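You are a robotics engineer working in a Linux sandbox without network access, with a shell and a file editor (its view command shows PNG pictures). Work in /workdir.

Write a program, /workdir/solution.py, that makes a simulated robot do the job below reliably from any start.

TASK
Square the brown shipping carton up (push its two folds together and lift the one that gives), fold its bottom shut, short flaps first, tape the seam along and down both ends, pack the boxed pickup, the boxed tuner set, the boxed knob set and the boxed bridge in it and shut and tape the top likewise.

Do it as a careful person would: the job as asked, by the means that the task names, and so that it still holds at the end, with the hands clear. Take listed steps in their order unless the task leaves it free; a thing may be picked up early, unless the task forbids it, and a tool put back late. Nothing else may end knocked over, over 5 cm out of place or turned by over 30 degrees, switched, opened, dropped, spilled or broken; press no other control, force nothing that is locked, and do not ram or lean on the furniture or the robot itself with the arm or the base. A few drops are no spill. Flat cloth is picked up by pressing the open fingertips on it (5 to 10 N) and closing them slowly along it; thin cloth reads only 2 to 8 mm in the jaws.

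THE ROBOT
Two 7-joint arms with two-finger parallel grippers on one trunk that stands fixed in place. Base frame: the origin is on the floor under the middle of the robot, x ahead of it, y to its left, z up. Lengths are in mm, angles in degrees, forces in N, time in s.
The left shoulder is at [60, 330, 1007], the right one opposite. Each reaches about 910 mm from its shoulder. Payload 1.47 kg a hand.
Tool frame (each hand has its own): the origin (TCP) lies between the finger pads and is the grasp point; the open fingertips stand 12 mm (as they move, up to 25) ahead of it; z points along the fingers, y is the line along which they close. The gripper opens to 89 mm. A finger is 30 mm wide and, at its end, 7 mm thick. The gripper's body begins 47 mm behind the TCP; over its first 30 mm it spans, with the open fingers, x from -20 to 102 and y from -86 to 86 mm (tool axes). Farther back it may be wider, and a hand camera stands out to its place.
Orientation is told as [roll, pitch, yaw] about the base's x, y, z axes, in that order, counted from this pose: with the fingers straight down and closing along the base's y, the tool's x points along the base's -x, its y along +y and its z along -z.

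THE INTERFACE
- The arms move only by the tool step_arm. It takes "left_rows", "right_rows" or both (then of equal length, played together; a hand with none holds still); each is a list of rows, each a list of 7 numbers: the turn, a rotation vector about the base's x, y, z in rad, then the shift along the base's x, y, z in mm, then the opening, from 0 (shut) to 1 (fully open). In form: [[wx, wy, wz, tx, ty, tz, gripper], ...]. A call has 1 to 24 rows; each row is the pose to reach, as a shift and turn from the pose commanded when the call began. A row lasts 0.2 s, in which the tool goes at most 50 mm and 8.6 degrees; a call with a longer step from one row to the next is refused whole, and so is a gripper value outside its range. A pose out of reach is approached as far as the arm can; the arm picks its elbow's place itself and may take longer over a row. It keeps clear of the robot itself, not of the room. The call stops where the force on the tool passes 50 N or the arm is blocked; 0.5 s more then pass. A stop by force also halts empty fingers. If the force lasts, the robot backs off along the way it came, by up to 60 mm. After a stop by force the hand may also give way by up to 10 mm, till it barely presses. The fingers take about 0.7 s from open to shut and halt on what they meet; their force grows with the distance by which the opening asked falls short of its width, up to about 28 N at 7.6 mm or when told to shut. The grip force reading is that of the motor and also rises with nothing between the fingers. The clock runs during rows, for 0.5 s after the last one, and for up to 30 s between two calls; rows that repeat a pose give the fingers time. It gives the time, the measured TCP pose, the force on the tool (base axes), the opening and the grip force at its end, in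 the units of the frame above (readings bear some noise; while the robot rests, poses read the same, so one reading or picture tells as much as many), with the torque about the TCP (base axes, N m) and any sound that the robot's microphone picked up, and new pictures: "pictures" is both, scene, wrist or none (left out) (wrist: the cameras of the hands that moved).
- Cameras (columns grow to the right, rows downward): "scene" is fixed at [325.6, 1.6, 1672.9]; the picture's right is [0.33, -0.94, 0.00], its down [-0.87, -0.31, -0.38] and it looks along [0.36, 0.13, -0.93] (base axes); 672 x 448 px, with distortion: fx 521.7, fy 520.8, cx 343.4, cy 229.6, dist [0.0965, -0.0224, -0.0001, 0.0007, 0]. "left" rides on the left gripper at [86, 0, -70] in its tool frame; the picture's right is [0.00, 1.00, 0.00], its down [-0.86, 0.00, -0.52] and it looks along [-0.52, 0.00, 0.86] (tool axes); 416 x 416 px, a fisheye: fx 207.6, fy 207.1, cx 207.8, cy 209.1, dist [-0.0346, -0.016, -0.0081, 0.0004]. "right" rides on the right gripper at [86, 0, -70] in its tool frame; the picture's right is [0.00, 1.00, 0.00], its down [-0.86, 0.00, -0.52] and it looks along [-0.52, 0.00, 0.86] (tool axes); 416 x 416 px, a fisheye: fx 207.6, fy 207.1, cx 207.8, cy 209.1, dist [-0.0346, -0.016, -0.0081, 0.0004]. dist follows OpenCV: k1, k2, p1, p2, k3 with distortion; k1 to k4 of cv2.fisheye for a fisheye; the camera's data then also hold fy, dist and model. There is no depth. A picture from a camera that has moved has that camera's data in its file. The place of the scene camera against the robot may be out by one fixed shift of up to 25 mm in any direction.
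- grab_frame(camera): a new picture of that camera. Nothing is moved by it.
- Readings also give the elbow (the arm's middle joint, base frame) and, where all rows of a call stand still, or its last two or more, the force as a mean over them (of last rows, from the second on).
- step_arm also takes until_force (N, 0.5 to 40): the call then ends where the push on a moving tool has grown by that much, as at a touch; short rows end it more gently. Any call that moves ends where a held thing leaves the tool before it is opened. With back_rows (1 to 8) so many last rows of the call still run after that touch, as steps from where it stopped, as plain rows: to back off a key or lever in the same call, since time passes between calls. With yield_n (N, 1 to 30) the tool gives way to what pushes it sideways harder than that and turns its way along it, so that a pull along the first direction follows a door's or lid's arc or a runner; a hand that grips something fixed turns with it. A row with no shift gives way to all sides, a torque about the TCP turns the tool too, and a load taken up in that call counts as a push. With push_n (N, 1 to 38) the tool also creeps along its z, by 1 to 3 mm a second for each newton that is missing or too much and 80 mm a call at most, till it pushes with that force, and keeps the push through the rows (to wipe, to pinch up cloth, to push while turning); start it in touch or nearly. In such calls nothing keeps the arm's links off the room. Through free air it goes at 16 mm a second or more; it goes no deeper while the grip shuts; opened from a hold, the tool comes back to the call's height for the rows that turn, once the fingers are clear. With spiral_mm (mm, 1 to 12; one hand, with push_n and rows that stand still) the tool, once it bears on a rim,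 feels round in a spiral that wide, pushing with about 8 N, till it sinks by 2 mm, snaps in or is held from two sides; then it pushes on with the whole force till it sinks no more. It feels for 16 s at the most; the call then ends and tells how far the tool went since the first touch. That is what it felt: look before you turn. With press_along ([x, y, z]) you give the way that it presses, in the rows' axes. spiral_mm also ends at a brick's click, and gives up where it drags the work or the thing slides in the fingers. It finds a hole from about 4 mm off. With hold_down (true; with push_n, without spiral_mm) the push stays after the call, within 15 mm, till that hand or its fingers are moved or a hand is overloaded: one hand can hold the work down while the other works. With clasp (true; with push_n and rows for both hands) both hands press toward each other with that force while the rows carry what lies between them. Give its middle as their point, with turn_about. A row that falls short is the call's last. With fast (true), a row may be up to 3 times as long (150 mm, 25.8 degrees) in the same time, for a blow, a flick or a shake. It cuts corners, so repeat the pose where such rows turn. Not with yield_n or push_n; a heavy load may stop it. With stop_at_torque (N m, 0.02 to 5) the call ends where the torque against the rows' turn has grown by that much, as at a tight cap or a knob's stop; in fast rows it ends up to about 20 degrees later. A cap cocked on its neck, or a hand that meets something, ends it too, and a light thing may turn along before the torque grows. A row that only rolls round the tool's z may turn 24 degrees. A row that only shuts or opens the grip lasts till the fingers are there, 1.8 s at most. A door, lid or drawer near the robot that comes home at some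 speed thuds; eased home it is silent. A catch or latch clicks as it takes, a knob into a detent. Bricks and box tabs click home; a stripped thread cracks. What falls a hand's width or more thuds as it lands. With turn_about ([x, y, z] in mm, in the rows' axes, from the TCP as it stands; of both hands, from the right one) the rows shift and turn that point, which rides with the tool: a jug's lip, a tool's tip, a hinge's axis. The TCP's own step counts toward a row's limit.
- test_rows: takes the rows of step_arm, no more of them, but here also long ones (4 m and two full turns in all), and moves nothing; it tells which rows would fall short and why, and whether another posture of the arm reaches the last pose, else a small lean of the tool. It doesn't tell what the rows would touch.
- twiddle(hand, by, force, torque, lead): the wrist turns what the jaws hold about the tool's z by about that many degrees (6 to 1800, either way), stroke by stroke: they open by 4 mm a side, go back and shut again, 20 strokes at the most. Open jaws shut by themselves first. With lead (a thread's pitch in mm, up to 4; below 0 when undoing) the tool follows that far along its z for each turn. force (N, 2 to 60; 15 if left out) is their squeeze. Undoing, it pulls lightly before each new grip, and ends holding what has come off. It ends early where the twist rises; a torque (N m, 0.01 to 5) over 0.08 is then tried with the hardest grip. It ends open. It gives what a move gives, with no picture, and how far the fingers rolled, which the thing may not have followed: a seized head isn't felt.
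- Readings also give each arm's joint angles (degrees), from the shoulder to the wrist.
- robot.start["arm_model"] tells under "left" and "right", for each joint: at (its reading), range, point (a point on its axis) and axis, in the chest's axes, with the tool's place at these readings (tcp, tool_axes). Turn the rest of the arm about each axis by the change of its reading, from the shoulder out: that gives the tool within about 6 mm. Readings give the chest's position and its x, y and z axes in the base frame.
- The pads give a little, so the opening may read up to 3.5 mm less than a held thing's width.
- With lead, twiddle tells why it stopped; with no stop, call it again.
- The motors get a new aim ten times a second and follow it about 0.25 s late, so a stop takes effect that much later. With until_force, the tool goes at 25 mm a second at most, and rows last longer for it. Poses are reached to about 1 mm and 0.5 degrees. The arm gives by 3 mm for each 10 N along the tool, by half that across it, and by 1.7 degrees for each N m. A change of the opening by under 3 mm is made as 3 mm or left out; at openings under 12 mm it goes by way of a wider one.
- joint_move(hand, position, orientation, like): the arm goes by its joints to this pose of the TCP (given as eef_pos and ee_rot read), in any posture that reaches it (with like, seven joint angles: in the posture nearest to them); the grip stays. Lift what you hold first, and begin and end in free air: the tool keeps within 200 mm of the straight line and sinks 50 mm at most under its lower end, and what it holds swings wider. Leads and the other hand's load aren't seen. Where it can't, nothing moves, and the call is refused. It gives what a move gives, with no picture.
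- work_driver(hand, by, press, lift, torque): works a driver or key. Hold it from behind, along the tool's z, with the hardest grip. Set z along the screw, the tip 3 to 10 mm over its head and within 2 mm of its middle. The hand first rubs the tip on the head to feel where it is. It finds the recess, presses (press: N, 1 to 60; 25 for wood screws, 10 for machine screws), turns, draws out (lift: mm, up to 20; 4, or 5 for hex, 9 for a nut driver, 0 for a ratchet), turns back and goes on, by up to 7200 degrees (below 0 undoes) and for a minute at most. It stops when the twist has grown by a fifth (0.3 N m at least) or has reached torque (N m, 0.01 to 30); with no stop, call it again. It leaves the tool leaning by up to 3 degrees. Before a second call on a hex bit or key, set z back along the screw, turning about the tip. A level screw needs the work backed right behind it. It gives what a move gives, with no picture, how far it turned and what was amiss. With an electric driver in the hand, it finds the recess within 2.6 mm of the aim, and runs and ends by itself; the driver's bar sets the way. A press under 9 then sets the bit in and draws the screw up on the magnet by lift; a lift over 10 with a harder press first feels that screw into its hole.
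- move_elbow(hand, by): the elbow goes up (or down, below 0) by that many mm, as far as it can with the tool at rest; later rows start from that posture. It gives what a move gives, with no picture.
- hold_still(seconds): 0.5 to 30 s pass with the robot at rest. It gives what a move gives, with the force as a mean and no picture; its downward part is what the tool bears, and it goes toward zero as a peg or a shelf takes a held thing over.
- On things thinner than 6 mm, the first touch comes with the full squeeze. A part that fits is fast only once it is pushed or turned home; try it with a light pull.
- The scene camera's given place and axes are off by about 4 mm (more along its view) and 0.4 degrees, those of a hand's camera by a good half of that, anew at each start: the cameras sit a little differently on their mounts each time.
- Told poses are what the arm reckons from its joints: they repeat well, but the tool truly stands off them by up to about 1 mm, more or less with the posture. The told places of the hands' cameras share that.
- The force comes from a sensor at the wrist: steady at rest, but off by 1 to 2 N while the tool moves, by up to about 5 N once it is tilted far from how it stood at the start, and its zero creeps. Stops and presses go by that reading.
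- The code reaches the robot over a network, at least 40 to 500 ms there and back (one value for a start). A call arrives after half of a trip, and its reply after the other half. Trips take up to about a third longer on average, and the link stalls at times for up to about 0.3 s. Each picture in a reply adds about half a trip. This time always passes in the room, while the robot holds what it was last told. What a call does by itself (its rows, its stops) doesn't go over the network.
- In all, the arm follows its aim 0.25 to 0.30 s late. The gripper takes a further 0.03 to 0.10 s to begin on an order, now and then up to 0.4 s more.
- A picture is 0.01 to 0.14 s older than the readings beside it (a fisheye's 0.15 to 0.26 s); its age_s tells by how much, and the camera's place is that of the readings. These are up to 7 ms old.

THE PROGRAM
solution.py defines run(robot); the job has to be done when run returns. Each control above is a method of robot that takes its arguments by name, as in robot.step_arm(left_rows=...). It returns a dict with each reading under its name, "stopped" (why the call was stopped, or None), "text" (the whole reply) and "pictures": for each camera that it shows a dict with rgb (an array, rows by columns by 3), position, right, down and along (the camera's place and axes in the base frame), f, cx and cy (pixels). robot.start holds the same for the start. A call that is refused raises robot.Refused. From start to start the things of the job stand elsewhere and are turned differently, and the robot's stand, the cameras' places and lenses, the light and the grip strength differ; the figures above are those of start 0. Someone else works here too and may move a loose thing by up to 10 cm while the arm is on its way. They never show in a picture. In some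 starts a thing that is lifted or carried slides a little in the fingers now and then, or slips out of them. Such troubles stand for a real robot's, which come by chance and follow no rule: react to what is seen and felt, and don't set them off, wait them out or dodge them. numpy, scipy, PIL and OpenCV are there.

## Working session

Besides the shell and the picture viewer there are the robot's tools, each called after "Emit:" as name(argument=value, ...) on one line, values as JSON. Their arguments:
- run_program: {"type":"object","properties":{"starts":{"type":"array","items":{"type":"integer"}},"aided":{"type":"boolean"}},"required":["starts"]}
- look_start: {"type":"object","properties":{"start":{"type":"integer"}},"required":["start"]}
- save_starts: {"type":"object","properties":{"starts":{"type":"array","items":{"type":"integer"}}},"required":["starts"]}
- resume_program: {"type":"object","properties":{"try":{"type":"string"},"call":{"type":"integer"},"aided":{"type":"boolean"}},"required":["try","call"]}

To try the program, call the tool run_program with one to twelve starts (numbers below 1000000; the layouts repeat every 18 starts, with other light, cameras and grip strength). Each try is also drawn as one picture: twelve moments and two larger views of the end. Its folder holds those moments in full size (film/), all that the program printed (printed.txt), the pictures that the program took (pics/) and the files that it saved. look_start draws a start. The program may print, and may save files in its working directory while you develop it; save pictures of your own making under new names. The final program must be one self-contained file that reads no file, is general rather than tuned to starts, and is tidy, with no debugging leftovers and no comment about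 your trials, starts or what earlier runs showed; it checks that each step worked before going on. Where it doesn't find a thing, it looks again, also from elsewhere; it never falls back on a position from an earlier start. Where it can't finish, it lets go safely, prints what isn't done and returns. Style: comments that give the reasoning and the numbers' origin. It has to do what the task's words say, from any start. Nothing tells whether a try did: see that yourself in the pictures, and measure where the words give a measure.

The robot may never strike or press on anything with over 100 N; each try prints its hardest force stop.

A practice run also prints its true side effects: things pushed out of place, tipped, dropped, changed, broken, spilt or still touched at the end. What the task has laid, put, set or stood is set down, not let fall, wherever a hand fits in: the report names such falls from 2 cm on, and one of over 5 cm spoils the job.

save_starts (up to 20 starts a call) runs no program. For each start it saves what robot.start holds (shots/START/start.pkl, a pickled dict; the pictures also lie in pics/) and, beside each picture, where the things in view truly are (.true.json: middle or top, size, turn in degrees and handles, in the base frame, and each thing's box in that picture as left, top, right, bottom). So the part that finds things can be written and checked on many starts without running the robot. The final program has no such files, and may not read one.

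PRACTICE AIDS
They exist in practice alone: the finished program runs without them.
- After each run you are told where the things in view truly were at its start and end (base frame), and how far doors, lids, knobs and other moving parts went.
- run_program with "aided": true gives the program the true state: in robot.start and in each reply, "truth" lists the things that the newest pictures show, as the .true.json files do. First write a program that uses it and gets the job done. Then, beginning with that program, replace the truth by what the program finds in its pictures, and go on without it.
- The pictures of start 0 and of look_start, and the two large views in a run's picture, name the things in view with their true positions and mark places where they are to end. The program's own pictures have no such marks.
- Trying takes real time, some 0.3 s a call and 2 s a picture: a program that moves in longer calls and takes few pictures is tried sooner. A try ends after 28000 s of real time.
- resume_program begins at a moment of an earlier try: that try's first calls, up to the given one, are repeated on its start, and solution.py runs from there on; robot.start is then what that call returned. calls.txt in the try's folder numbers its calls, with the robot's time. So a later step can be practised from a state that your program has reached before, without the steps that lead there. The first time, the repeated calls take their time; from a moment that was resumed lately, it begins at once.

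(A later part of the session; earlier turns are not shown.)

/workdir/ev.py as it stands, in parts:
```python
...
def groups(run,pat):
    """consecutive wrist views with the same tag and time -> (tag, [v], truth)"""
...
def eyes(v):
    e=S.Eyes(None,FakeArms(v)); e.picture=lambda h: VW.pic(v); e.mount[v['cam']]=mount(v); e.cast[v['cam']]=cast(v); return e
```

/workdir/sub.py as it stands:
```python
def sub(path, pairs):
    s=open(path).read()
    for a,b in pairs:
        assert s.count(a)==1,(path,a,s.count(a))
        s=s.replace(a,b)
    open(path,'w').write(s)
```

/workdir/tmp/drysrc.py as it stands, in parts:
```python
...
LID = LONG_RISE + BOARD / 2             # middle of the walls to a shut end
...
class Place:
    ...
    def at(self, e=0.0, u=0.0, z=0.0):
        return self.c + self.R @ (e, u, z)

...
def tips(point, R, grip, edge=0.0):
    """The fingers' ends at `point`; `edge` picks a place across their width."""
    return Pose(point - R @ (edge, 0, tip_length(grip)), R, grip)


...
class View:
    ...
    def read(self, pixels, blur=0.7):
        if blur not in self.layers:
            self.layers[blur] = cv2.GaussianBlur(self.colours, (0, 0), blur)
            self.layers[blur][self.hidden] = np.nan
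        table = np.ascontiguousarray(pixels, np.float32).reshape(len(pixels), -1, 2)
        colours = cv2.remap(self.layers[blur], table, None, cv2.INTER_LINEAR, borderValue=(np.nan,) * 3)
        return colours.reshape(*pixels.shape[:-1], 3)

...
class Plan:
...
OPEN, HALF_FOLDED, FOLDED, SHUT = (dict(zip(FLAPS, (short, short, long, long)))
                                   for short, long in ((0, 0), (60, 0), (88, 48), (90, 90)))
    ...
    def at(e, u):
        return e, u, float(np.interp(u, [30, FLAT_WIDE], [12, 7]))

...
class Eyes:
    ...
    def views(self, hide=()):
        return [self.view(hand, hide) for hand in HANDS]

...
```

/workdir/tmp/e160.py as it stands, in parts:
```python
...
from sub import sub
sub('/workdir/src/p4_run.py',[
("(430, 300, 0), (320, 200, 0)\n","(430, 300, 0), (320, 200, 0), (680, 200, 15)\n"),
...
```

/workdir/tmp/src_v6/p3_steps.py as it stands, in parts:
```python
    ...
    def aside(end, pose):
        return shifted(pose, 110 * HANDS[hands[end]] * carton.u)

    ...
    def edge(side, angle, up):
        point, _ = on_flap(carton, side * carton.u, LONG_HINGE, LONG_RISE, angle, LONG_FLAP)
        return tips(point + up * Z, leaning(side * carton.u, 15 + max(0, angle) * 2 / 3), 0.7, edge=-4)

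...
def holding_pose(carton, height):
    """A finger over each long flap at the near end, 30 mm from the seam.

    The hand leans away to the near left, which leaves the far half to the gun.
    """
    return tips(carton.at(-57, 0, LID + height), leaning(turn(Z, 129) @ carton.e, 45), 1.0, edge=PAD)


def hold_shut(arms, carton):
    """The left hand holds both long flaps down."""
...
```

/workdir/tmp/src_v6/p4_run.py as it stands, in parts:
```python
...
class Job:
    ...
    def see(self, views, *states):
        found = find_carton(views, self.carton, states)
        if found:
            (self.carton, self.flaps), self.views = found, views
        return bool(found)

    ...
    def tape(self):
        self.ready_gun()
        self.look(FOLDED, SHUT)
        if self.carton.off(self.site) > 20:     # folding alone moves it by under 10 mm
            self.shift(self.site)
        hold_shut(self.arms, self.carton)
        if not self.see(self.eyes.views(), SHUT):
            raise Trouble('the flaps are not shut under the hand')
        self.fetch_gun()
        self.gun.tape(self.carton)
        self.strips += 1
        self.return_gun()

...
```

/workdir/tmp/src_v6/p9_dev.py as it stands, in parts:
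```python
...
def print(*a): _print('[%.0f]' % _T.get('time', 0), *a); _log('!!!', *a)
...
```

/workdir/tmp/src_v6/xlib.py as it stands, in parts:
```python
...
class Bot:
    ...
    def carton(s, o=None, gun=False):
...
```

```bash
cd /workdir; for f in runs/*/moves.txt; do d=$(dirname $f); n=${d##*start}; r=${d:5:3}; if [ $((10#$r)) -ge 60 ] && { [ $((n%18)) -eq 5 ] || [ $((n%18)) -eq 16 ] || [ $((n%18)) -eq 2 ]; }; then echo "== $d (layout $((n%18)))"; grep "hold_shut" $f | cut -c1-140; fi; done | head -150
```

```text
== runs/067_start124 (layout 16)
321.9 hold_shut:1399 |l 494 -44 1007 F 0.0 0.4 0.4 w89/0 q 36 -2 6 129 52 15 118  
324.7 hold_shut:1401 |l 493 -46 938 F -1.1 -0.1 9.5 w90/2 q 36 6 8 128 80 10 90  
325.9 hold_shut:1402 |l 494 -46 938 F -1.8 1.2 10.9 w90/2 q 36 6 9 128 80 10 90  
890.5 hold_shut:1399 |l 495 42 935 F -0.7 0.0 -0.1 w89/0 q 20 -2 14 137 82 16 82  
893.2 hold_shut:1401 |l 497 39 865 F -2.3 0.1 9.4 w90/2 q 20 8 14 134 108 15 54  
894.6 hold_shut:1402 |l 497 39 864 F -2.1 0.2 9.6 w90/1 q 20 9 14 133 108 15 53  
895.8 hold_shut:1402 |l 497 39 863 F -3.1 0.8 11.7 w90/2 q 20 9 14 133 108 15 53  
== runs/067_start131 (layout 5)
154.3 hold_shut:1399 |l 496 -44 1007 F 0.6 -1.5 -0.2 w88/0 q 24 -2 17 128 52 15 117  
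156.8 hold_shut:1401 |l 496 -47 939 F 0.0 -2.5 9.0 w90/2 q 24 7 20 128 77 8 91  
157.8 hold_shut:1402 |l 495 -47 937 F -0.9 -1.9 10.2 w90/3 q 24 7 20 128 78 8 90  
793.7 hold_shut:1399 |l 495 -50 935 F 0.1 -1.8 -0.7 w88/0 q 35 7 8 127 78 12 89  
796.2 hold_shut:1401 |l 495 -52 866 F -0.9 -2.2 8.6 w90/3 q 34 17 9 123 105 11 60  
797.2 hold_shut:1402 |l 495 -52 864 F -0.9 -2.9 9.2 w90/3 q 34 17 9 123 105 11 59  
== runs/068_start401 (layout 5)
151.8 hold_shut:1402 |l 495 -42 1008 F 0.7 2.2 0.6 w88/0 q 24 -2 16 128 54 17 115  
154.3 hold_shut:1404 |l 494 -45 940 F -0.2 2.0 10.4 w90/3 q 25 6 19 128 78 10 90  
221.6 hold_shut:1402 |l 484 -27 1008 F 0.6 2.1 0.5 w88/0 q 14 -5 24 130 58 23 107  
224.1 hold_shut:1404 |l 484 -28 939 F 0.1 1.8 9.1 w90/2 q 16 3 25 131 77 16 86  
225.1 hold_shut:1405 |l 484 -28 937 F -0.1 2.0 10.4 w90/2 q 16 3 25 131 78 15 85  
765.8 hold_shut:1402 |l 494 -48 934 F 0.7 2.4 1.0 w89/0 q 44 7 1 127 80 9 92  
768.3 hold_shut:1404 |l 494 -51 865 F 0.7 0.9 9.6 w90/2 q 48 16 -4 123 111 11 60  
769.4 hold_shut:1405 |l 494 -51 863 F -0.3 1.6 10.8 w90/2 q 48 17 -4 122 112 11 59  
== runs/068_start412 (layout 16)
176.7 hold_shut:1402 |l 497 -44 1008 F 0.2 -0.5 -0.4 w89/0 q 26 -2 15 128 53 16 116  
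179.2 hold_shut:1404 |l 496 -46 940 F -0.3 -1.1 9.1 w90/2 q 26 6 18 128 78 10 90  
180.2 hold_shut:1405 |l 496 -46 938 F -0.6 -0.7 9.6 w90/2 q 26 7 18 127 78 9 90  
710.0 hold_shut:1402 |l 496 42 934 F 0.0 0.1 -0.1 w89/0 q 17 -2 17 137 82 17 82  
712.4 hold_shut:1404 |l 496 40 865 F -1.7 -0.3 9.9 w90/2 q 17 8 17 134 106 15 55  
== runs/071_start419 (layout 5)
185.5 hold_shut:1419 |l 497 -42 1008 F -0.8 -0.2 0.7 w89/0 q 23 -2 18 129 55 14 115  
187.8 hold_shut:1421 |l 497 -45 939 F -1.0 -0.7 10.1 w90/1 q 24 7 21 127 81 8 88  
188.8 hold_shut:1422 |l 497 -45 938 F -2.2 -0.2 10.4 w90/1 q 23 7 21 127 82 8 87  
189.7 hold_shut:1422 |l 497 -45 937 F -1.4 -0.6 12.0 w90/1 q 23 7 21 127 82 8 86  
784.8 hold_shut:1419 |l 495 41 934 F -0.4 0.1 1.2 w89/0 q 3 -3 31 137 83 17 82  
787.2 hold_shut:1421 |l 495 38 864 F -2.6 0.1 11.1 w90/2 q 1 10 34 133 108 12 51  
== runs/071_start430 (layout 16)
165.7 hold_shut:1419 |l 497 -42 1008 F -0.1 0.0 -0.3 w89/0 q 24 -2 17 128 53 16 116  
167.9 hold_shut:1421 |l 497 -44 940 F -0.2 -0.8 9.0 w90/1 q 25 6 19 128 78 8 90  
168.8 hold_shut:1422 |l 496 -44 938 F -0.3 -0.8 8.9 w90/1 q 25 7 20 128 78 8 90  
169.7 hold_shut:1422 |l 496 -44 937 F -0.7 -0.5 11.3 w90/2 q 25 7 20 128 79 8 89  
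617.9 hold_shut:1419 |l 496 -48 935 F -0.3 0.2 -0.7 w89/0 q 34 7 12 127 80 7 91  
620.2 hold_shut:1421 |l 496 -50 866 F -1.4 -0.8 9.0 w90/2 q 34 17 11 121 114 7 55  
621.0 hold_shut:1422 |l 496 -50 864 F -1.2 0.0 9.2 w90/2 q 34 17 11 121 114 7 54  
== runs/071_start509 (layout 5)
135.7 hold_shut:1419 |l 494 -44 1009 F -0.7 0.3 -0.1 w89/0 q 26 -2 16 129 52 15 117  
137.9 hold_shut:1421 |l 494 -46 940 F -1.6 -0.2 9.5 w90/2 q 26 6 19 128 78 8 90  
138.8 hold_shut:1422 |l 494 -46 938 F -1.8 -0.3 9.4 w90/2 q 26 6 19 128 79 8 90  
139.7 hold_shut:1422 |l 494 -46 938 F -2.4 0.3 11.5 w90/2 q 26 7 19 128 80 8 89  
682.1 hold_shut:1419 |l 493 -51 935 F -0.7 0.1 0.5 w89/0 q 44 7 -1 127 79 14 88  
684.4 hold_shut:1421 |l 494 -54 866 F -1.7 -0.8 9.8 w90/3 q 46 16 -3 123 104 15 62  
685.2 hold_shut:1422 |l 493 -54 864 F -1.4 -1.4 9.7 w90/3 q 46 16 -3 123 104 15 62  
686.1 hold_shut:1422 |l 494 -54 863 F -1.9 -0.7 11.2 w90/2 q 46 17 -3 123 105 15 61  
== runs/072_start437 (layout 5)
157.9 hold_shut:1426 |l 497 -44 1009 F -0.1 0.9 -1.1 w89/0 q 27 -2 14 128 54 16 114  
160.3 hold_shut:1428 |l 497 -45 939 F -1.5 0.8 8.5 w90/2 q 27 6 16 127 78 10 89  
161.3 hold_shut:1429 |l 497 -45 938 F -0.6 0.4 8.5 w90/2 q 27 7 16 127 79 10 88  
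162.3 hold_shut:1429 |l 497 -45 937 F -1.1 0.8 10.0 w90/3 q 27 7 16 127 80 10 88  
681.5 hold_shut:1426 |l 498 -51 935 F -0.4 0.6 -1.0 w89/0 q 40 8 4 126 78 10 92  
683.9 hold_shut:1428 |l 497 -54 867 F -2.7 -0.4 9.5 w91/4 q 43 17 1 122 107 11 62  
== runs/072_start448 (layout 16)
176.2 hold_shut:1426 |l 499 -45 1009 F -0.4 -0.3 -0.6 w89/0 q 25 -1 17 128 53 14 118  
178.8 hold_shut:1428 |l 499 -47 940 F -0.6 -1.4 9.1 w90/1 q 25 7 20 127 80 7 90  
179.8 hold_shut:1429 |l 499 -47 938 F -0.7 -0.9 9.2 w90/2 q 25 7 20 127 80 7 89  
707.0 hold_shut:1426 |l 497 -49 934 F 0.1 -0.3 -0.1 w89/0 q 36 8 8 127 79 8 92  
709.5 hold_shut:1428 |l 498 -52 866 F -0.2 -1.5 9.1 w90/1 q 36 17 8 121 111 8 57  
710.6 hold_shut:1429 |l 497 -52 864 F -0.1 -1.9 9.1 w90/2 q 39 17 5 121 112 9 58  
711.6 hold_shut:1429 |l 498 -52 863 F -1.4 -1.1 11.6 w90/1 q 39 17 5 121 112 9 57  
== runs/080_start466 (layout 16)
173.6 hold_shut:1467 |l 493 -42 1007 F -0.2 0.5 -0.3 w89/0 q 29 -2 12 129 53 16 116  
176.0 hold_shut:1469 |l 493 -45 939 F -1.0 -0.5 9.4 w90/2 q 30 6 14 128 78 10 90  
177.0 hold_shut:1470 |l 493 -45 938 F -0.2 -0.9 9.4 w90/2 q 30 6 14 128 78 10 90  
177.9 hold_shut:1470 |l 492 -45 937 F -0.6 -0.6 10.2 w90/2 q 30 6 14 128 79 9 89  
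705.3 hold_shut:1467 |l 498 -49 934 F 0.3 1.1 -0.3 w89/0 q 26 8 19 127 77 7 92  
707.6 hold_shut:1469 |l 498 -52 865 F -0.6 -0.3 9.6 w90/2 q 27 18 19 121 111 6 55  
== runs/087_start484 (layout 16)
167.0 hold_shut:1469 |l 496 -44 1007 F 0.2 0.0 0.6 w88/0 q 26 -2 15 128 53 16 116  
169.2 hold_shut:1471 |l 496 -45 939 F -0.4 -1.1 9.7 w90/3 q 27 6 17 128 78 10 90  
170.1 hold_shut:1472 |l 496 -45 937 F -0.4 -0.5 10.5 w90/2 q 27 7 17 128 78 9 89  
620.5 hold_shut:1469 |l 496 -49 934 F 0.0 -0.9 1.1 w89/0 q 38 7 7 127 80 8 90  
622.8 hold_shut:1471 |l 496 -52 865 F -1.6 -0.5 9.9 w90/2 q 41 17 3 122 111 9 58  
623.7 hold_shut:1472 |l 496 -52 864 F -2.1 -0.9 10.4 w90/1 q 41 17 3 122 112 10 58  
624.5 hold_shut:1472 |l 496 -52 863 F -1.8 -0.3 12.1 w90/2 q 41 17 3 122 112 10 57  
== runs/092_start268 (layout 16)
167.4 hold_shut:1480 |l 495 -44 1007 F -1.2 -0.3 0.8 w89/0 q 24 -2 16 128 55 17 114  
169.7 hold_shut:1482 |l 496 -45 939 F -1.3 -0.8 10.1 w90/1 q 25 6 19 128 78 10 89  
170.5 hold_shut:1483 |l 496 -45 938 F -2.8 0.2 12.7 w90/1 q 25 7 19 128 78 10 89  
== runs/093_start272 (layout 2)
166.4 hold_shut:1482 |l 476 -77 1008 F 0.4 1.2 2.5 w89/0 q 34 -1 13 130 38 8 138  
168.6 hold_shut:1484 |l 476 -78 939 F -0.5 0.9 12.2 w90/2 q 35 8 17 126 78 -0 98  
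169.5 hold_shut:1485 |l 476 -78 937 F -0.7 1.0 12.6 w90/2 q 35 9 17 126 79 -0 97  
== runs/093_start275 (layout 5)
159.6 hold_shut:1482 |l 497 -43 1008 F -0.5 -0.1 -0.6 w89/0 q 22 -2 18 128 55 16 114  
162.2 hold_shut:1484 |l 497 -45 939 F -0.8 -0.8 9.0 w90/2 q 23 7 21 128 78 10 89  
163.3 hold_shut:1485 |l 497 -45 937 F -1.6 -0.6 9.4 w90/2 q 23 7 21 127 79 10 88  
```

```bash
cd /workdir; cat dry.py; cat ik.py | head -70
```

```text
"""kinematic dry run of the sources with nominal eyes"""
import sys, types, numpy as np, math, os, json, glob
import ik, lay, arms_gap
from scipy.spatial.transform import Rotation as Rot
S=types.ModuleType('S'); SRC=''.join(open('src/'+f+'.py').read() for f in 'p0_head p1a_fit p1b_find p2_plan p3_steps p4_run'.split())
open('tmp/drysrc.py','w').write(SRC); exec(compile(SRC,'tmp/drysrc.py','exec'),S.__dict__)
GAP=15; H=('left','right'); D=np.diag([-1.,1,-1]); CN='brown shipping carton'
def track(h,q,p,R):
    for k in range(12):
        p0,R0,P,W,J=ik.jac(h,q); e=np.r_[(p-p0)/1000,ik.rv(R@R0.T)]
        if np.abs(e).max()<2e-4: break
        dq=J.T@np.linalg.solve(J@J.T+1e-4*np.eye(6),e); dq*=min(1,.06/np.abs(dq).max()); q=np.clip(q+dq,np.maximum(ik.LO,[-9,-9,-9,.4,-9,-9,-9]),ik.HI)
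    return q
class Fake:
    class Refused(Exception): pass
    def __init__(s):
        s.q={'left':np.radians([73.8,-21.9,-61.1,114.5,-19.6,77.2,-160.9]),'right':np.radians([46.2,-15.1,-8.1,115.7,-2.1,79.2,-141.1])}
        s.cmd={h:ik.fk(h,s.q[h])[:2] for h in H}; s.g={h:1 for h in H}; s.t=0; s.start=s.o(); s.worst={}; s.calls=0
    def o(s):
        o=dict(time=s.t,stopped=None,text='heard: rip snap',heard='rip snap')
        for h in H:
            p,R=s.cmd[h]
            o.update({h+'_eef_pos':p,h+'_ee_rot':Rot.from_matrix(R@D).as_euler('xyz',degrees=True),h+'_ft_force':[0,0,0],h+'_grip_width':max(22,89*s.g[h]+3*(38<89*s.g[h]<47)),h+'_grip_force':20,h+'_joint angles':np.degrees(s.q[h])})
        return o
    def where(s):
        f=sys._getframe(2)
        while f.f_code.co_name in ('move','both','grip','through','_restore','_send','_call','<lambda>','approach'): f=f.f_back
        return f'{f.f_code.co_name}:{f.f_lineno}'
    def step_arm(s,until_force=None,**kw):
        w=s.where(); s.calls+=1; c0=dict(s.cmd); n=len(next(iter(kw.values())))
        for i in range(n):
            for h in H:
                if h+'_rows' not in kw: continue
                r=kw[h+'_rows'][i]; p,R=c0[h][0]+r[3:6],Rot.from_rotvec(r[:3]).as_matrix()@c0[h][1]
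                assert np.linalg.norm(p-s.cmd[h][0])<=50 and np.degrees(np.linalg.norm(ik.rv(R@s.cmd[h][1].T)))<8.6 and 0<=r[6]<=1,(w,r)
                st=S.stretch(h,S.Pose(p,R))
                if st>636: s.worst[(w,h[0],'stretch')]=max(s.worst.get((w,h[0],'stretch'),(0,)),(round(st),))
                q=track(h,s.q[h],p,R); err=np.linalg.norm(ik.fk(h,q)[0]-p); jump=np.degrees(np.abs(q-s.q[h]).max())
                Q=np.degrees(q); m=np.minimum(Q-np.degrees(ik.LO),np.degrees(ik.HI)-Q); m[3]=min(m[3],Q[3]-25)
                if m.min()<6 or err>1 or jump>36:
                    k=(w,h[0]); v=(round(m.min()),f'j{m.argmin()+1}',round(err),round(jump),Q.round().astype(int).tolist())
                    if k not in s.worst or v<s.worst[k]: s.worst[k]=v
                if Q[5]<10: k=(w.split(':')[0],h[0],'bend'); s.worst[k]=min(s.worst.get(k,(99,)),(round(Q[5]),round(Q[2]),round(Q[4])))
                if os.environ.get('V','~') in w: print(w,h[0],p.round(),Q.round(),round(st),round(err))
                s.q[h]=q; s.cmd[h]=p,R; s.g[h]=r[6]
            if i%2==0:
                P=[S.hand_outline(S.Pose(*s.cmd[h],s.g[h])) for h in H]; d=np.linalg.norm(P[0][:,None]-P[1],axis=2).min()
                if d<16: s.worst[(w,'hands')]=min(s.worst.get((w,'hands'),(99,)),(round(d),))
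                g=arms_gap.gap(s.q['left'],s.q['right'])
                if g[0]<GAP: s.worst[(w,'arms')]=min(s.worst.get((w,'arms'),(99,)),g)
                b=s.job and s.job.bench
                if b and b.gun and w.split(':')[0] in('quarter_turn','turn_over','slide_carton','square_up','fold_short_flaps','fold','crease','look','hold_shut','square','slide_flat','park','taped'):
                    for h,pts in zip(H,P):
                        G={'gun':S.Place(*b.gun.at(78,26),0).gap(pts,50,50,29),'gun2':b.gun.gap(pts,150,14,20),'table':pts[18:,2].min()-740}
                        for nm,pl in b.boxes.items(): G[nm]=pl.gap(pts,*pl.size/2)
                        for nm,g in G.items():
                            if g<8: s.worst[(w,h[0],nm)]=min(s.worst.get((w,h[0],nm),(99,)),(round(g),))
        s.t+=.5+.2*n; o=s.o()
        if w.startswith('square_up'): o['left_ft_force']=[0,40,0]; o['right_ft_force']=[0,-40,0]
        return o
    def move_elbow(s,hand,by):
        q=s.q[hand]; z0=ik.fk(hand,q)[2][3][2]
        for k in range(150):
            p,R,P,W,J=ik.jac(hand,q); n=np.linalg.svd(J)[2][-1]
            g=ik.fk(hand,q+1e-3*n)[2][3][2]-P[3][2]
            if abs(g)<2e-3 or P[3][2]-z0>=by: break
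            q=track(hand,q+0.02*np.sign(g)*n,*s.cmd[hand])
        if os.environ.get('E'): print('    elbow',hand,np.degrees(s.q[hand]).round(),np.degrees(q).round())
        s.q[hand]=q; s.t+=2
        return s.o()
    def joint_move(s,hand,position,orientation,like):
        p,R=np.array(position),Rot.from_euler('xyz',orientation,degrees=True).as_matrix()@D
        s.q[hand]=ik.track(hand,np.radians(like),[(p,R)],n=6); s.cmd[hand]=p,R; s.t+=2
        return s.o()
def layout(n):
    T=lay.layout(n)
    for f in glob.glob(f'runs/*_start{n}/views.jsonl'):
        for l in list(open(f))[:5]:
            for t in json.loads(l)['truth']: T.setdefault(t['name'],t)
    return T
O=dict(S.__dict__)
def go(n,moved=None,drops=()):
    T=layout(n)
    if 'wound copper coil' not in T or 'red tape gun' not in T or any('boxed '+k not in T for k in S.BOXES): print(n,'incomplete'); return
    S.__dict__.update(O); W={}
    t=T[CN+' back wall']; v=-S.unit(t['axis']); c=np.array(t['centre'])+75*np.cross(S.Z,v); W['flat']=S.Place(c[0],c[1],740,S.bearing(v))
    t=T['red tape gun']; W['gun']=S.Place(*(np.array(t['centre'])+S.turn(S.Z,t['yaw'])@(-42,-17,0))[:2],769,t['yaw'])
    for k in S.BOXES: t=T['boxed '+k]; W[k]=S.Box(k,S.BOXES[k][0],True,S.Place(*t['centre'],t['yaw']))
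    coil=T['wound copper coil']['centre']; mat=S.Place(coil[0]-40,coil[1]-500,740,0)
    class E:
        def __init__(s,*a): pass
        view=views=lambda s,*a:[0,0]
        calibrate=lambda s,h:0
        gun_seat=lambda s,last:S.Pose(2*S.Z,np.eye(3))
    S.Eyes=E; S.press=lambda *a,**k:0.
    S.find_mat=lambda v:mat; S.find_leaflet=lambda v,m:S.Place(max(mat.c[0]+265,*(W[k].c[0]+70 for k in S.BOXES)),0,740,0)
    S.find_flat=lambda *a:W['flat']; S.find_gun=lambda *a:W['gun']; S.find_box=lambda v,a,k,*x,**y:W[k]
    S.find_carton=lambda v,last,st:(S.Place(*last.c,last.yaw),st[-1] if len(st)!=2 or st[-1] is S.SHUT else st[0])
    S.flap_angle=lambda v,c,a,k:50 if sys._getframe(2).f_code.co_name=='creased' else 0
    S.tape_shows=lambda *a:True; S.fit_box=lambda v,g,*a:(g,1)
    def slide_flat(arms,flat,goal): O['slide_flat'](arms,flat,goal); print('    flat',flat,'->',goal); W['flat']=S.Place(*goal.c,goal.yaw+(180 if W['flat'].e[0]<0 else 0))
    def slide_box(arms,hand,a,b):
        O['slide_box'](arms,hand,a,b); k=min(S.BOXES,key=lambda k:np.linalg.norm(W[k].c-a.p)); W[k]=W[k].at_place(S.Place(*(W[k].c+b.p-a.p),W[k].yaw)); print('    pull',k,hand,(b.p-a.p).round())
    def slide_carton(arms,a,b): O['slide_carton'](arms,a,b); print('    shift',a,b)
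    S.slide_flat,S.slide_box,S.slide_carton=slide_flat,slide_box,slide_carton
    r=Fake(); print('#### start',n)
    class J(O['Job']):
        def __init__(s,rb): super().__init__(rb); rb.job=s
        def pack(s,name):
            if moved and name==moved[0]: W[name]=W[name].at_place(S.Place(*(W[name].c+(*moved[1],0)),W[name].yaw)); moved[0]=None
            super().pack(name)
    S.Job=J; drops=list(drops)
    class G(O['Gun']):
        def lift_off(s):
            super().lift_off()
            if drops:
                d=drops.pop(0); print('    drop',d)
                if d=='slid': s.seat=S.Pose(85*S.X,np.eye(3)); raise S.Trouble('slid')
                W['gun']=S.Place(d[1],d[2],769,d[3]); s.arms.holding['right']=None; raise S.Dropped('dropped',W['gun'].c)
        def relay(s,grasp,a,b):
            print('    relay',a,b,round(S.math.degrees(S.math.acos(-grasp.R[2,2])))); super().relay(grasp,a,b); W['gun']=b
        def put_back(s): super().put_back(); W['gun']=s.home
    S.Gun=G
    S.run(r)
    print('    site',r.job.site,'time',round(r.t),'calls',r.calls)
    for k,v in r.worst.items(): print('    !',*k,*v)
if __name__=='__main__':
    for n in map(int,sys.argv[1:]): go(n)
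import numpy as np, math, json, glob, sys
sys.path.insert(0,'src')
from xlib import *
PTS=np.array([[0,0,0],[0,0,0],[0,0,293],[52.5,0,293],[-25,0,635.5],[-25,0,635.5],[-101,0,732.5]],float)
AX=np.array([Z,Y,Z,Y,Z,Y,Z]); TCP=A(-101,0,882.3); RT=np.diag([-1.,-1,1])
LO=np.radians([-175,-116,-175,-3,-175,-95,-175]); HI=np.radians([175,118,175,181,175,178,175])
def rod(a,t):
    K=np.array([[0,-a[2],a[1]],[a[2],0,-a[0]],[-a[1],a[0],0]]);return np.eye(3)+math.sin(t)*K+(1-math.cos(t))*K@K
def fk(h,q):
    sg=1 if h=='right' else -1; R=np.eye(3); o=A(60,-330*sg,1007); P=[];W=[]
    for i in range(7):
        a=AX[i]*(sg if i%2==0 else 1); p=o+R@PTS[i]; P.append(p); W.append(R@a)
        R=R@rod(a,q[i]); o=p-R@PTS[i]
    return o+R@TCP,R@RT,np.array(P),np.array(W)
def jac(h,q):
    p,R,P,W=fk(h,q); return p,R,P,W,np.vstack([np.cross(W,p-P).T/1000,W.T])
def track(h,q,path,bias=None,wt=np.ones(7),n=2):
    for p,R in path:
        for k in range(n+2):
            p0,R0_,P,W,J=jac(h,q); e=np.r_[(p-p0)/1000,rv(R@R0_.T)]
            if k<n: e=e/(n-k)
            Jp=(J*wt).T@np.linalg.inv((J*wt)@J.T+1e-5*np.eye(6)); dq=Jp@e
            if bias and k<n: dq+=(np.eye(7)-Jp@J)@bias(h,q,P,W)/n
            q=q+dq
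    return q
def cases():
    out=[]
    for f in sorted(glob.glob('runs/*/log.jsonl')):
        for l in open(f):
            d=json.loads(l)
            if d['name']!='step_arm' or d['o']['stopped']: continue
            for h in ('left','right'):
                if h+'_rows' in d['kw'] and len(d['kw'][h+'_rows'])>=6 and 'push_n' not in d['kw']:
                    q0=np.radians(d['before'][h]); p,R,_,_=fk(h,q0)
                    path=[(p+A(*r[3:6]),Rot.from_rotvec(r[:3]).as_matrix()@R) for r in d['kw'][h+'_rows']]
                    out.append((f[5:8],h,q0,path,np.radians(d['o'][h+'_joint angles'])))
    return out
if __name__=='__main__':
    np.set_printoptions(precision=0)
    for f,h,q0,path,q1 in cases():
        if np.abs(q1-q0).max()>0.25: print(f,h[0],len(path),np.degrees(q0),np.degrees(q1),np.degrees(track(h,q0,path)-q1))
```

```bash
cd /workdir; cat > tmp/t164.py <<'E'
import glob,re,numpy as np
R=[]
for f in sorted(glob.glob('/workdir/runs/*/dev.txt')):
    if int(f.split('/')[-2][:3])<60: continue
    L=open(f).read().split('\n'); meas={}
    for i,l in enumerate(L):
        m=re.search(r'flap_angle (left|right) (-?\d+)',l)
        if m: meas[m.group(1)]=int(m.group(2))
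        if 'tape.see carton' in l and 'look.see' in L[i-1]:
            p=L[i-1]
            try:
                e=list(map(float,re.search(r'err (\S+) (\S+) (\S+)',p).groups()))
                k='B' if ' z866' in p else 'T'
                ri,le=(float(re.search(r'%s%s=(\d+)'%(s,k),p).group(1)) for s in('back','front'))
            except Exception: continue
            if min(ri,le)>80: continue
            R.append((f.split('/')[-2],k,le,ri,meas.get('left',np.nan),meas.get('right',np.nan),*e))
A=np.array([r[2:] for r in R]); print(len(A))
for k,n in enumerate('front back mleft mright err_e err_u err_yaw'.split()): print(n,np.nanpercentile(A[:,k],[0,2,10,50,90,98,100]).round(1))
for r in R:
    if r[2]>r[3] or '437' in r[0] or r[2]<42: print(r)
E
./py tmp/t164.py
```

```text
165
front [42. 42. 43. 44. 45. 52. 53.]
back [42. 43. 50. 51. 52. 52. 53.]
mleft [40. 42. 42. 44. 46. 46. 48.]
mright [34. 46. 50. 52. 52. 54. 56.]
err_e [-5.7 -5.1 -3.7 -0.8  2.1  3.1  4.3]
err_u [-3.7 -3.1 -2.4 -1.1  0.2  0.7  1.4]
err_yaw [-1.8 -1.4 -1.1 -0.1  0.8  1.3  1.8]
('068_start400', 'B', 52.0, 43.0, 42, 52, 1.7, 1.4, 0.0)
('068_start400', 'T', 51.0, 42.0, 42, 52, -1.5, -0.7, 1.2)
('072_start437', 'B', 43.0, 52.0, 44, 52, -1.8, -2.1, -1.1)
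('072_start437', 'T', 42.0, 51.0, 42, 52, 1.7, -3.6, 1.0)
('082_start454', 'B', 52.0, 44.0, 44, 50, 2.1, -0.3, -0.4)
('082_start454', 'T', 51.0, 44.0, 46, 50, -5.7, -0.8, 0.6)
('083_start472', 'B', 51.0, 44.0, 44, 50, 0.9, -0.5, -1.1)
('083_start472', 'T', 50.0, 43.0, 46, 50, -1.7, 1.0, -0.3)
('092_start270', 'T', 53.0, 52.0, 44, 52, 0.6, -0.6, 0.2)
('093_start274', 'B', 48.0, 43.0, 44, 48, 1.1, -0.1, -0.2)
('093_start274', 'T', 48.0, 42.0, 48, 50, -2.3, 0.3, 0.6)
```

```bash
cd /workdir; cat > tmp/e161.py <<'E'
import sys; sys.path.insert(0,'/workdir')
from sub import sub
sub('/workdir/src/p3_steps.py',[
('''    The hand leans away to the near left, which leaves the far half to the gun.
    """
    return tips(carton.at(-57, 0, LID + height),''','''    The hand leans away to the near left, which leaves the far half to the gun. The left
    flap springs back farther (to 44 degrees, the right one to 52), so the hand comes
    down 5 mm to the left: each finger then lands about 10 mm from its flap's edge.
    """
    return tips(carton.at(-57, 5, LID + height),'''),
])
sub('/workdir/src/p4_run.py',[
('''        hold_shut(self.arms, self.carton)
        if not self.see(self.eyes.views(), SHUT):
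''','''        before = self.carton
        hold_shut(self.arms, before)
        # A finger that catches a flap's edge shoves the carton aside. Two looks differ by up to 5 mm.
        if not self.see(self.eyes.views(), SHUT) or abs((self.carton.c - before.c) @ before.u) > 9:
'''),
])
E
./py tmp/e161.py; ./py tmp/audit.py 094; cat tmp/audit.py
```

```text
/workdir/runs/094_start545 [] [] 250
/workdir/runs/094_start546 [34] [97] 99
/workdir/runs/094_start547 [34] [96, 112] 114
/workdir/runs/094_start548 [34] [93] 95
/workdir/runs/094_start549 [30] [80] 82
/workdir/runs/094_start550 [34] [87] 89
/workdir/runs/094_start551 [34] [98] 100
/workdir/runs/094_start552 [34] [93] 95
/workdir/runs/094_start553 [30] [84] 86
/workdir/runs/094_start554 [34] [87] 89
/workdir/runs/094_start555 [34] [93] 95
/workdir/runs/094_start556 [34] [100] 102
"""Montage per run: bottom seam, bottom ends, packed contents, top seam, top ends."""
import sys,glob,json,numpy as np
from PIL import Image, ImageDraw
rows=[]
for d in sorted(sum((glob.glob('/workdir/runs/%s*'%r) for r in sys.argv[1:]),[])):
    P=[]
    for f in sorted(glob.glob(d+'/pics/*.json'), key=lambda f:int(f.split('/')[-1].split('_')[0])):
        if 'scene' in f or 'true' in f: continue
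        j=json.load(open(f)); P.append((f[:-5]+'.png',np.array(j['position']),np.array(j['along'])))
    def far(z): return [i for i,(f,p,a) in enumerate(P) if abs(p[2]-z)<2 and abs(a[2]+0.86)<0.02 and a[0]<-0.15 and abs(a[1])>0.2]
    b,t=far(866+52.75+60+70),far(792.75+52.75+60+70)
    row=[]
    for idx in (b,t):
        if idx:
            i=idx[-1]; row+= [P[i-1][0],P[i][0],P[min(i+1,len(P)-1)][0]]
    # packed contents: the last look from both sides before the short top flaps are folded
    looks=[i for i,(f,p,a) in enumerate(P) if b and i>b[-1] and abs(p[2]-(792.75+215+70*0.906-86*0.4226))<3]
    first=[i for i in looks if i>b[-1]+8]
    if first: row.insert(3,P[first[0]][0])
    print(d,b,t,len(P))
    rows.append((d,row))
W=Image.new('RGB',(230*7,230*len(rows)))
for j,(d,r) in enumerate(rows):
    for i,f in enumerate(r): W.paste(Image.open(f).crop((68,40,348,320)).resize((230,230)),(230*i,230*j))
    ImageDraw.Draw(W).text((2,230*j+2),d.split('/')[-1],fill='yellow')
W.save('tmp/a.png')
```

View /workdir/tmp/a.png

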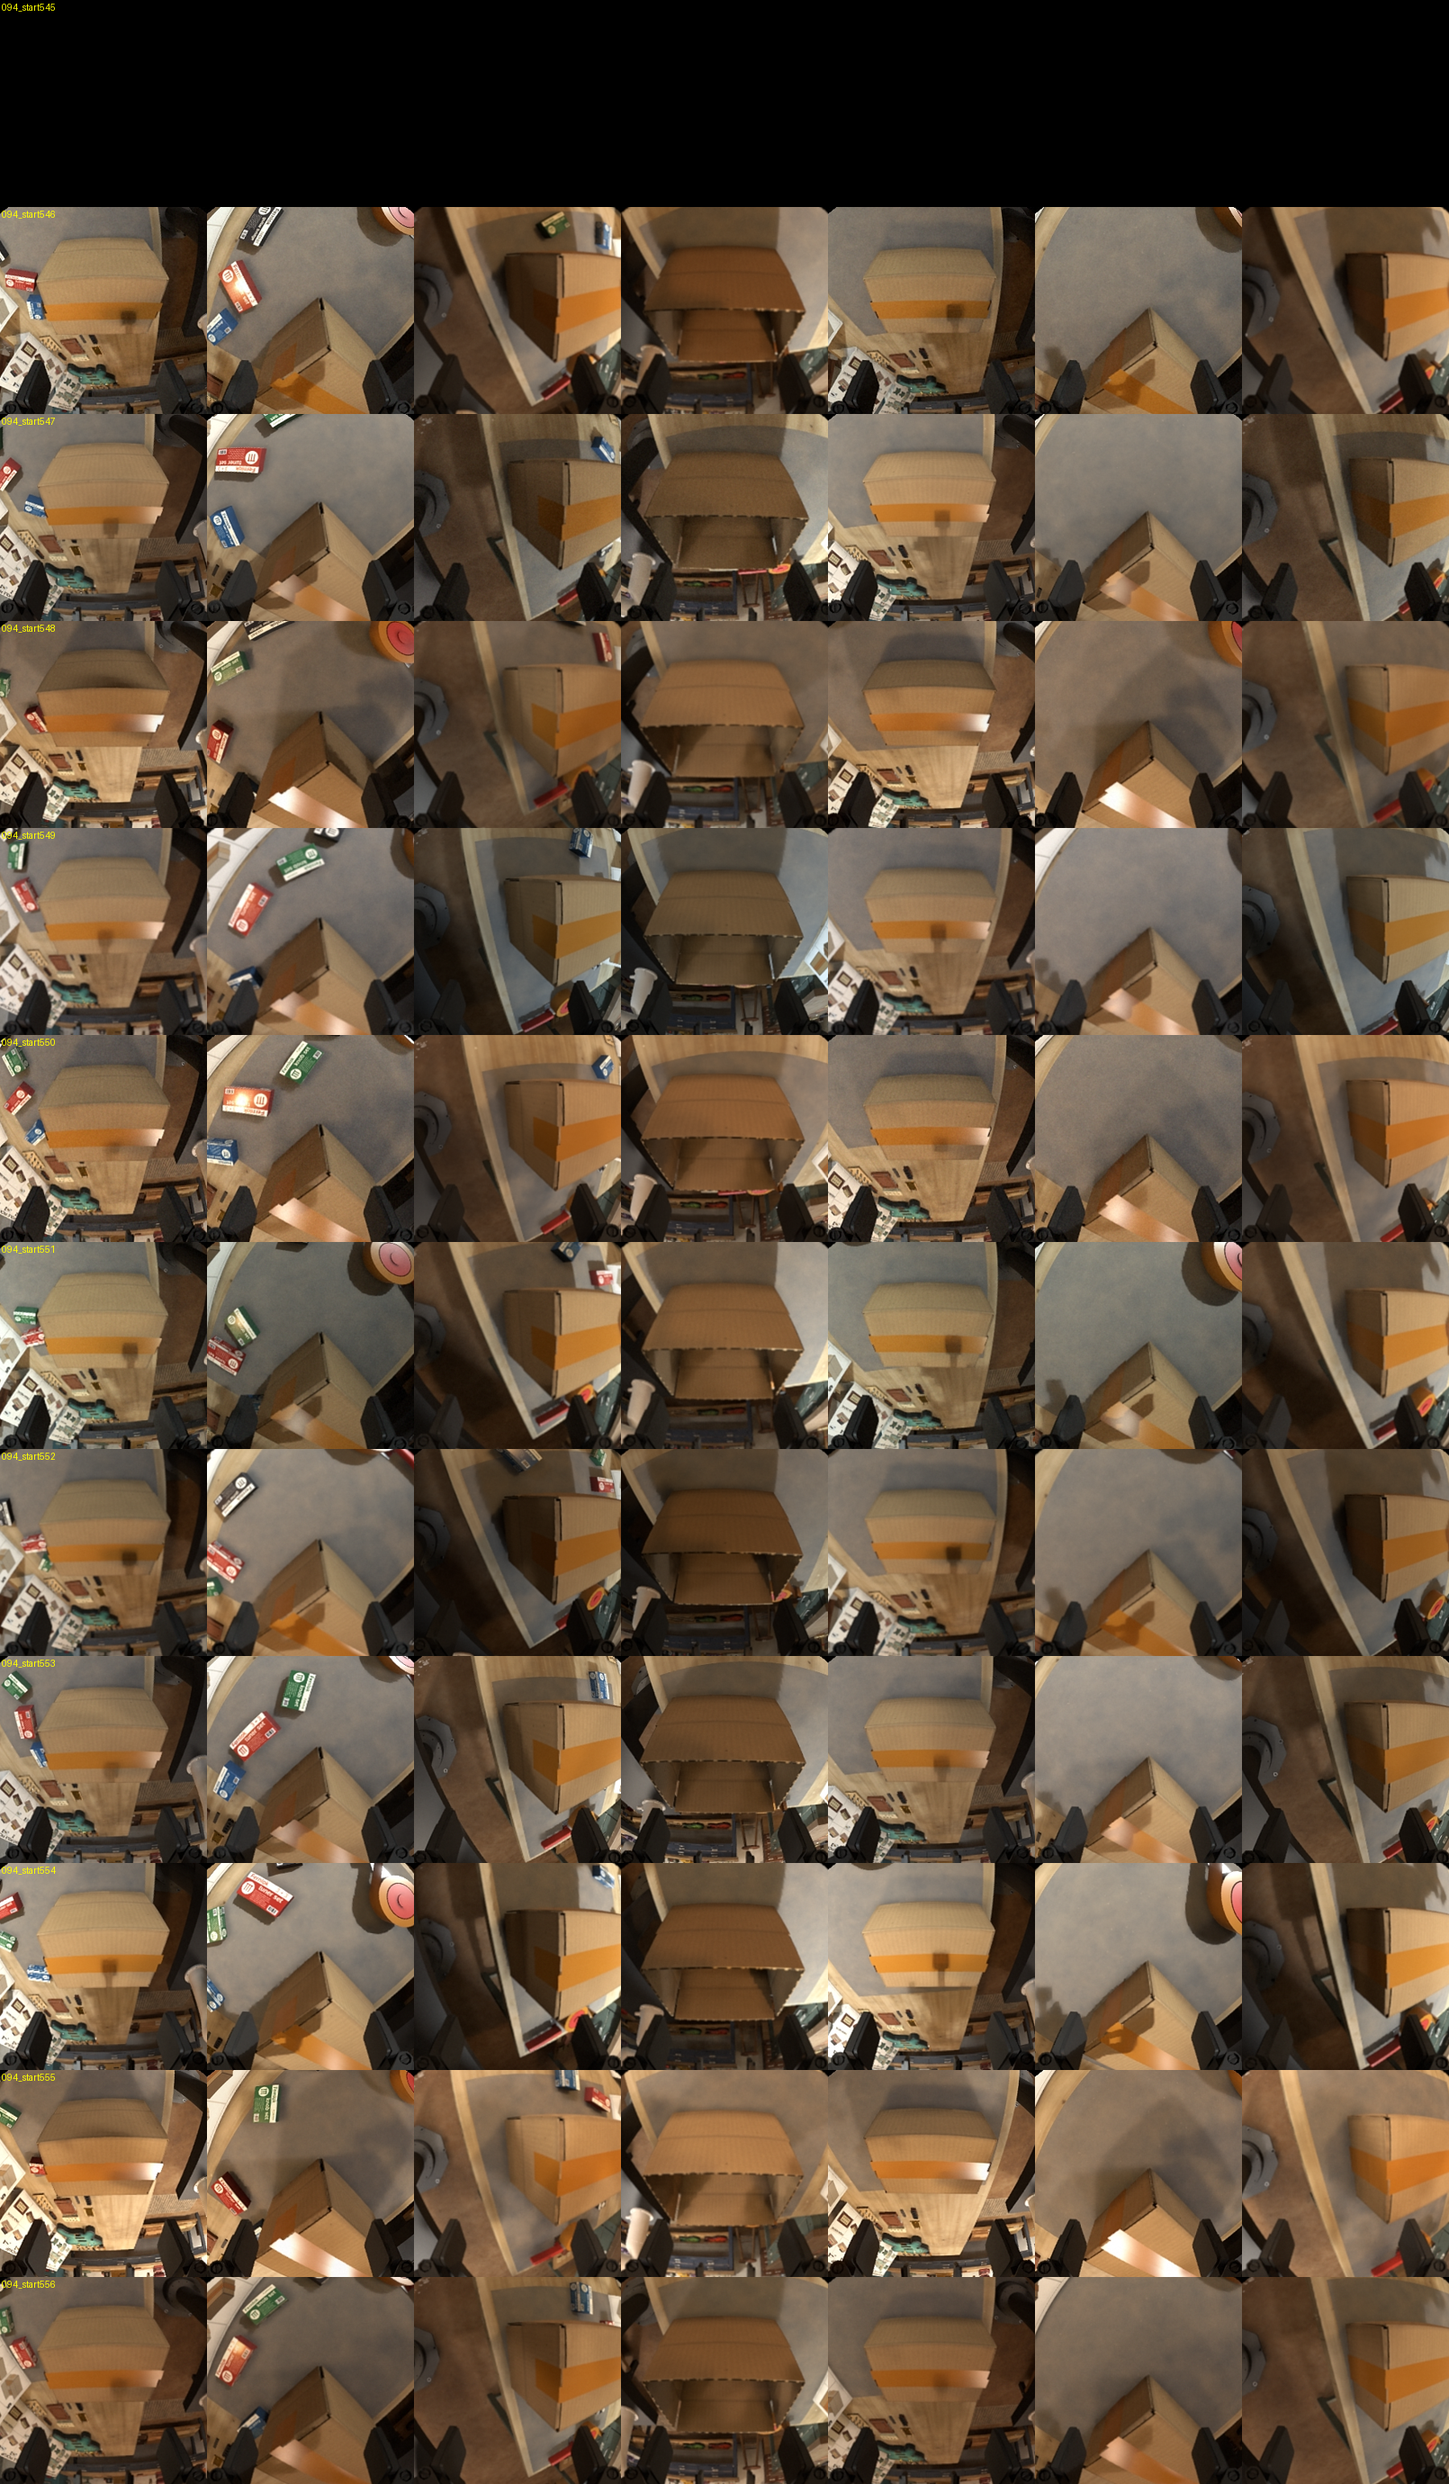

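```bash
cd /workdir; ./mka.sh src/p9_dev.py
```

```text
built
```

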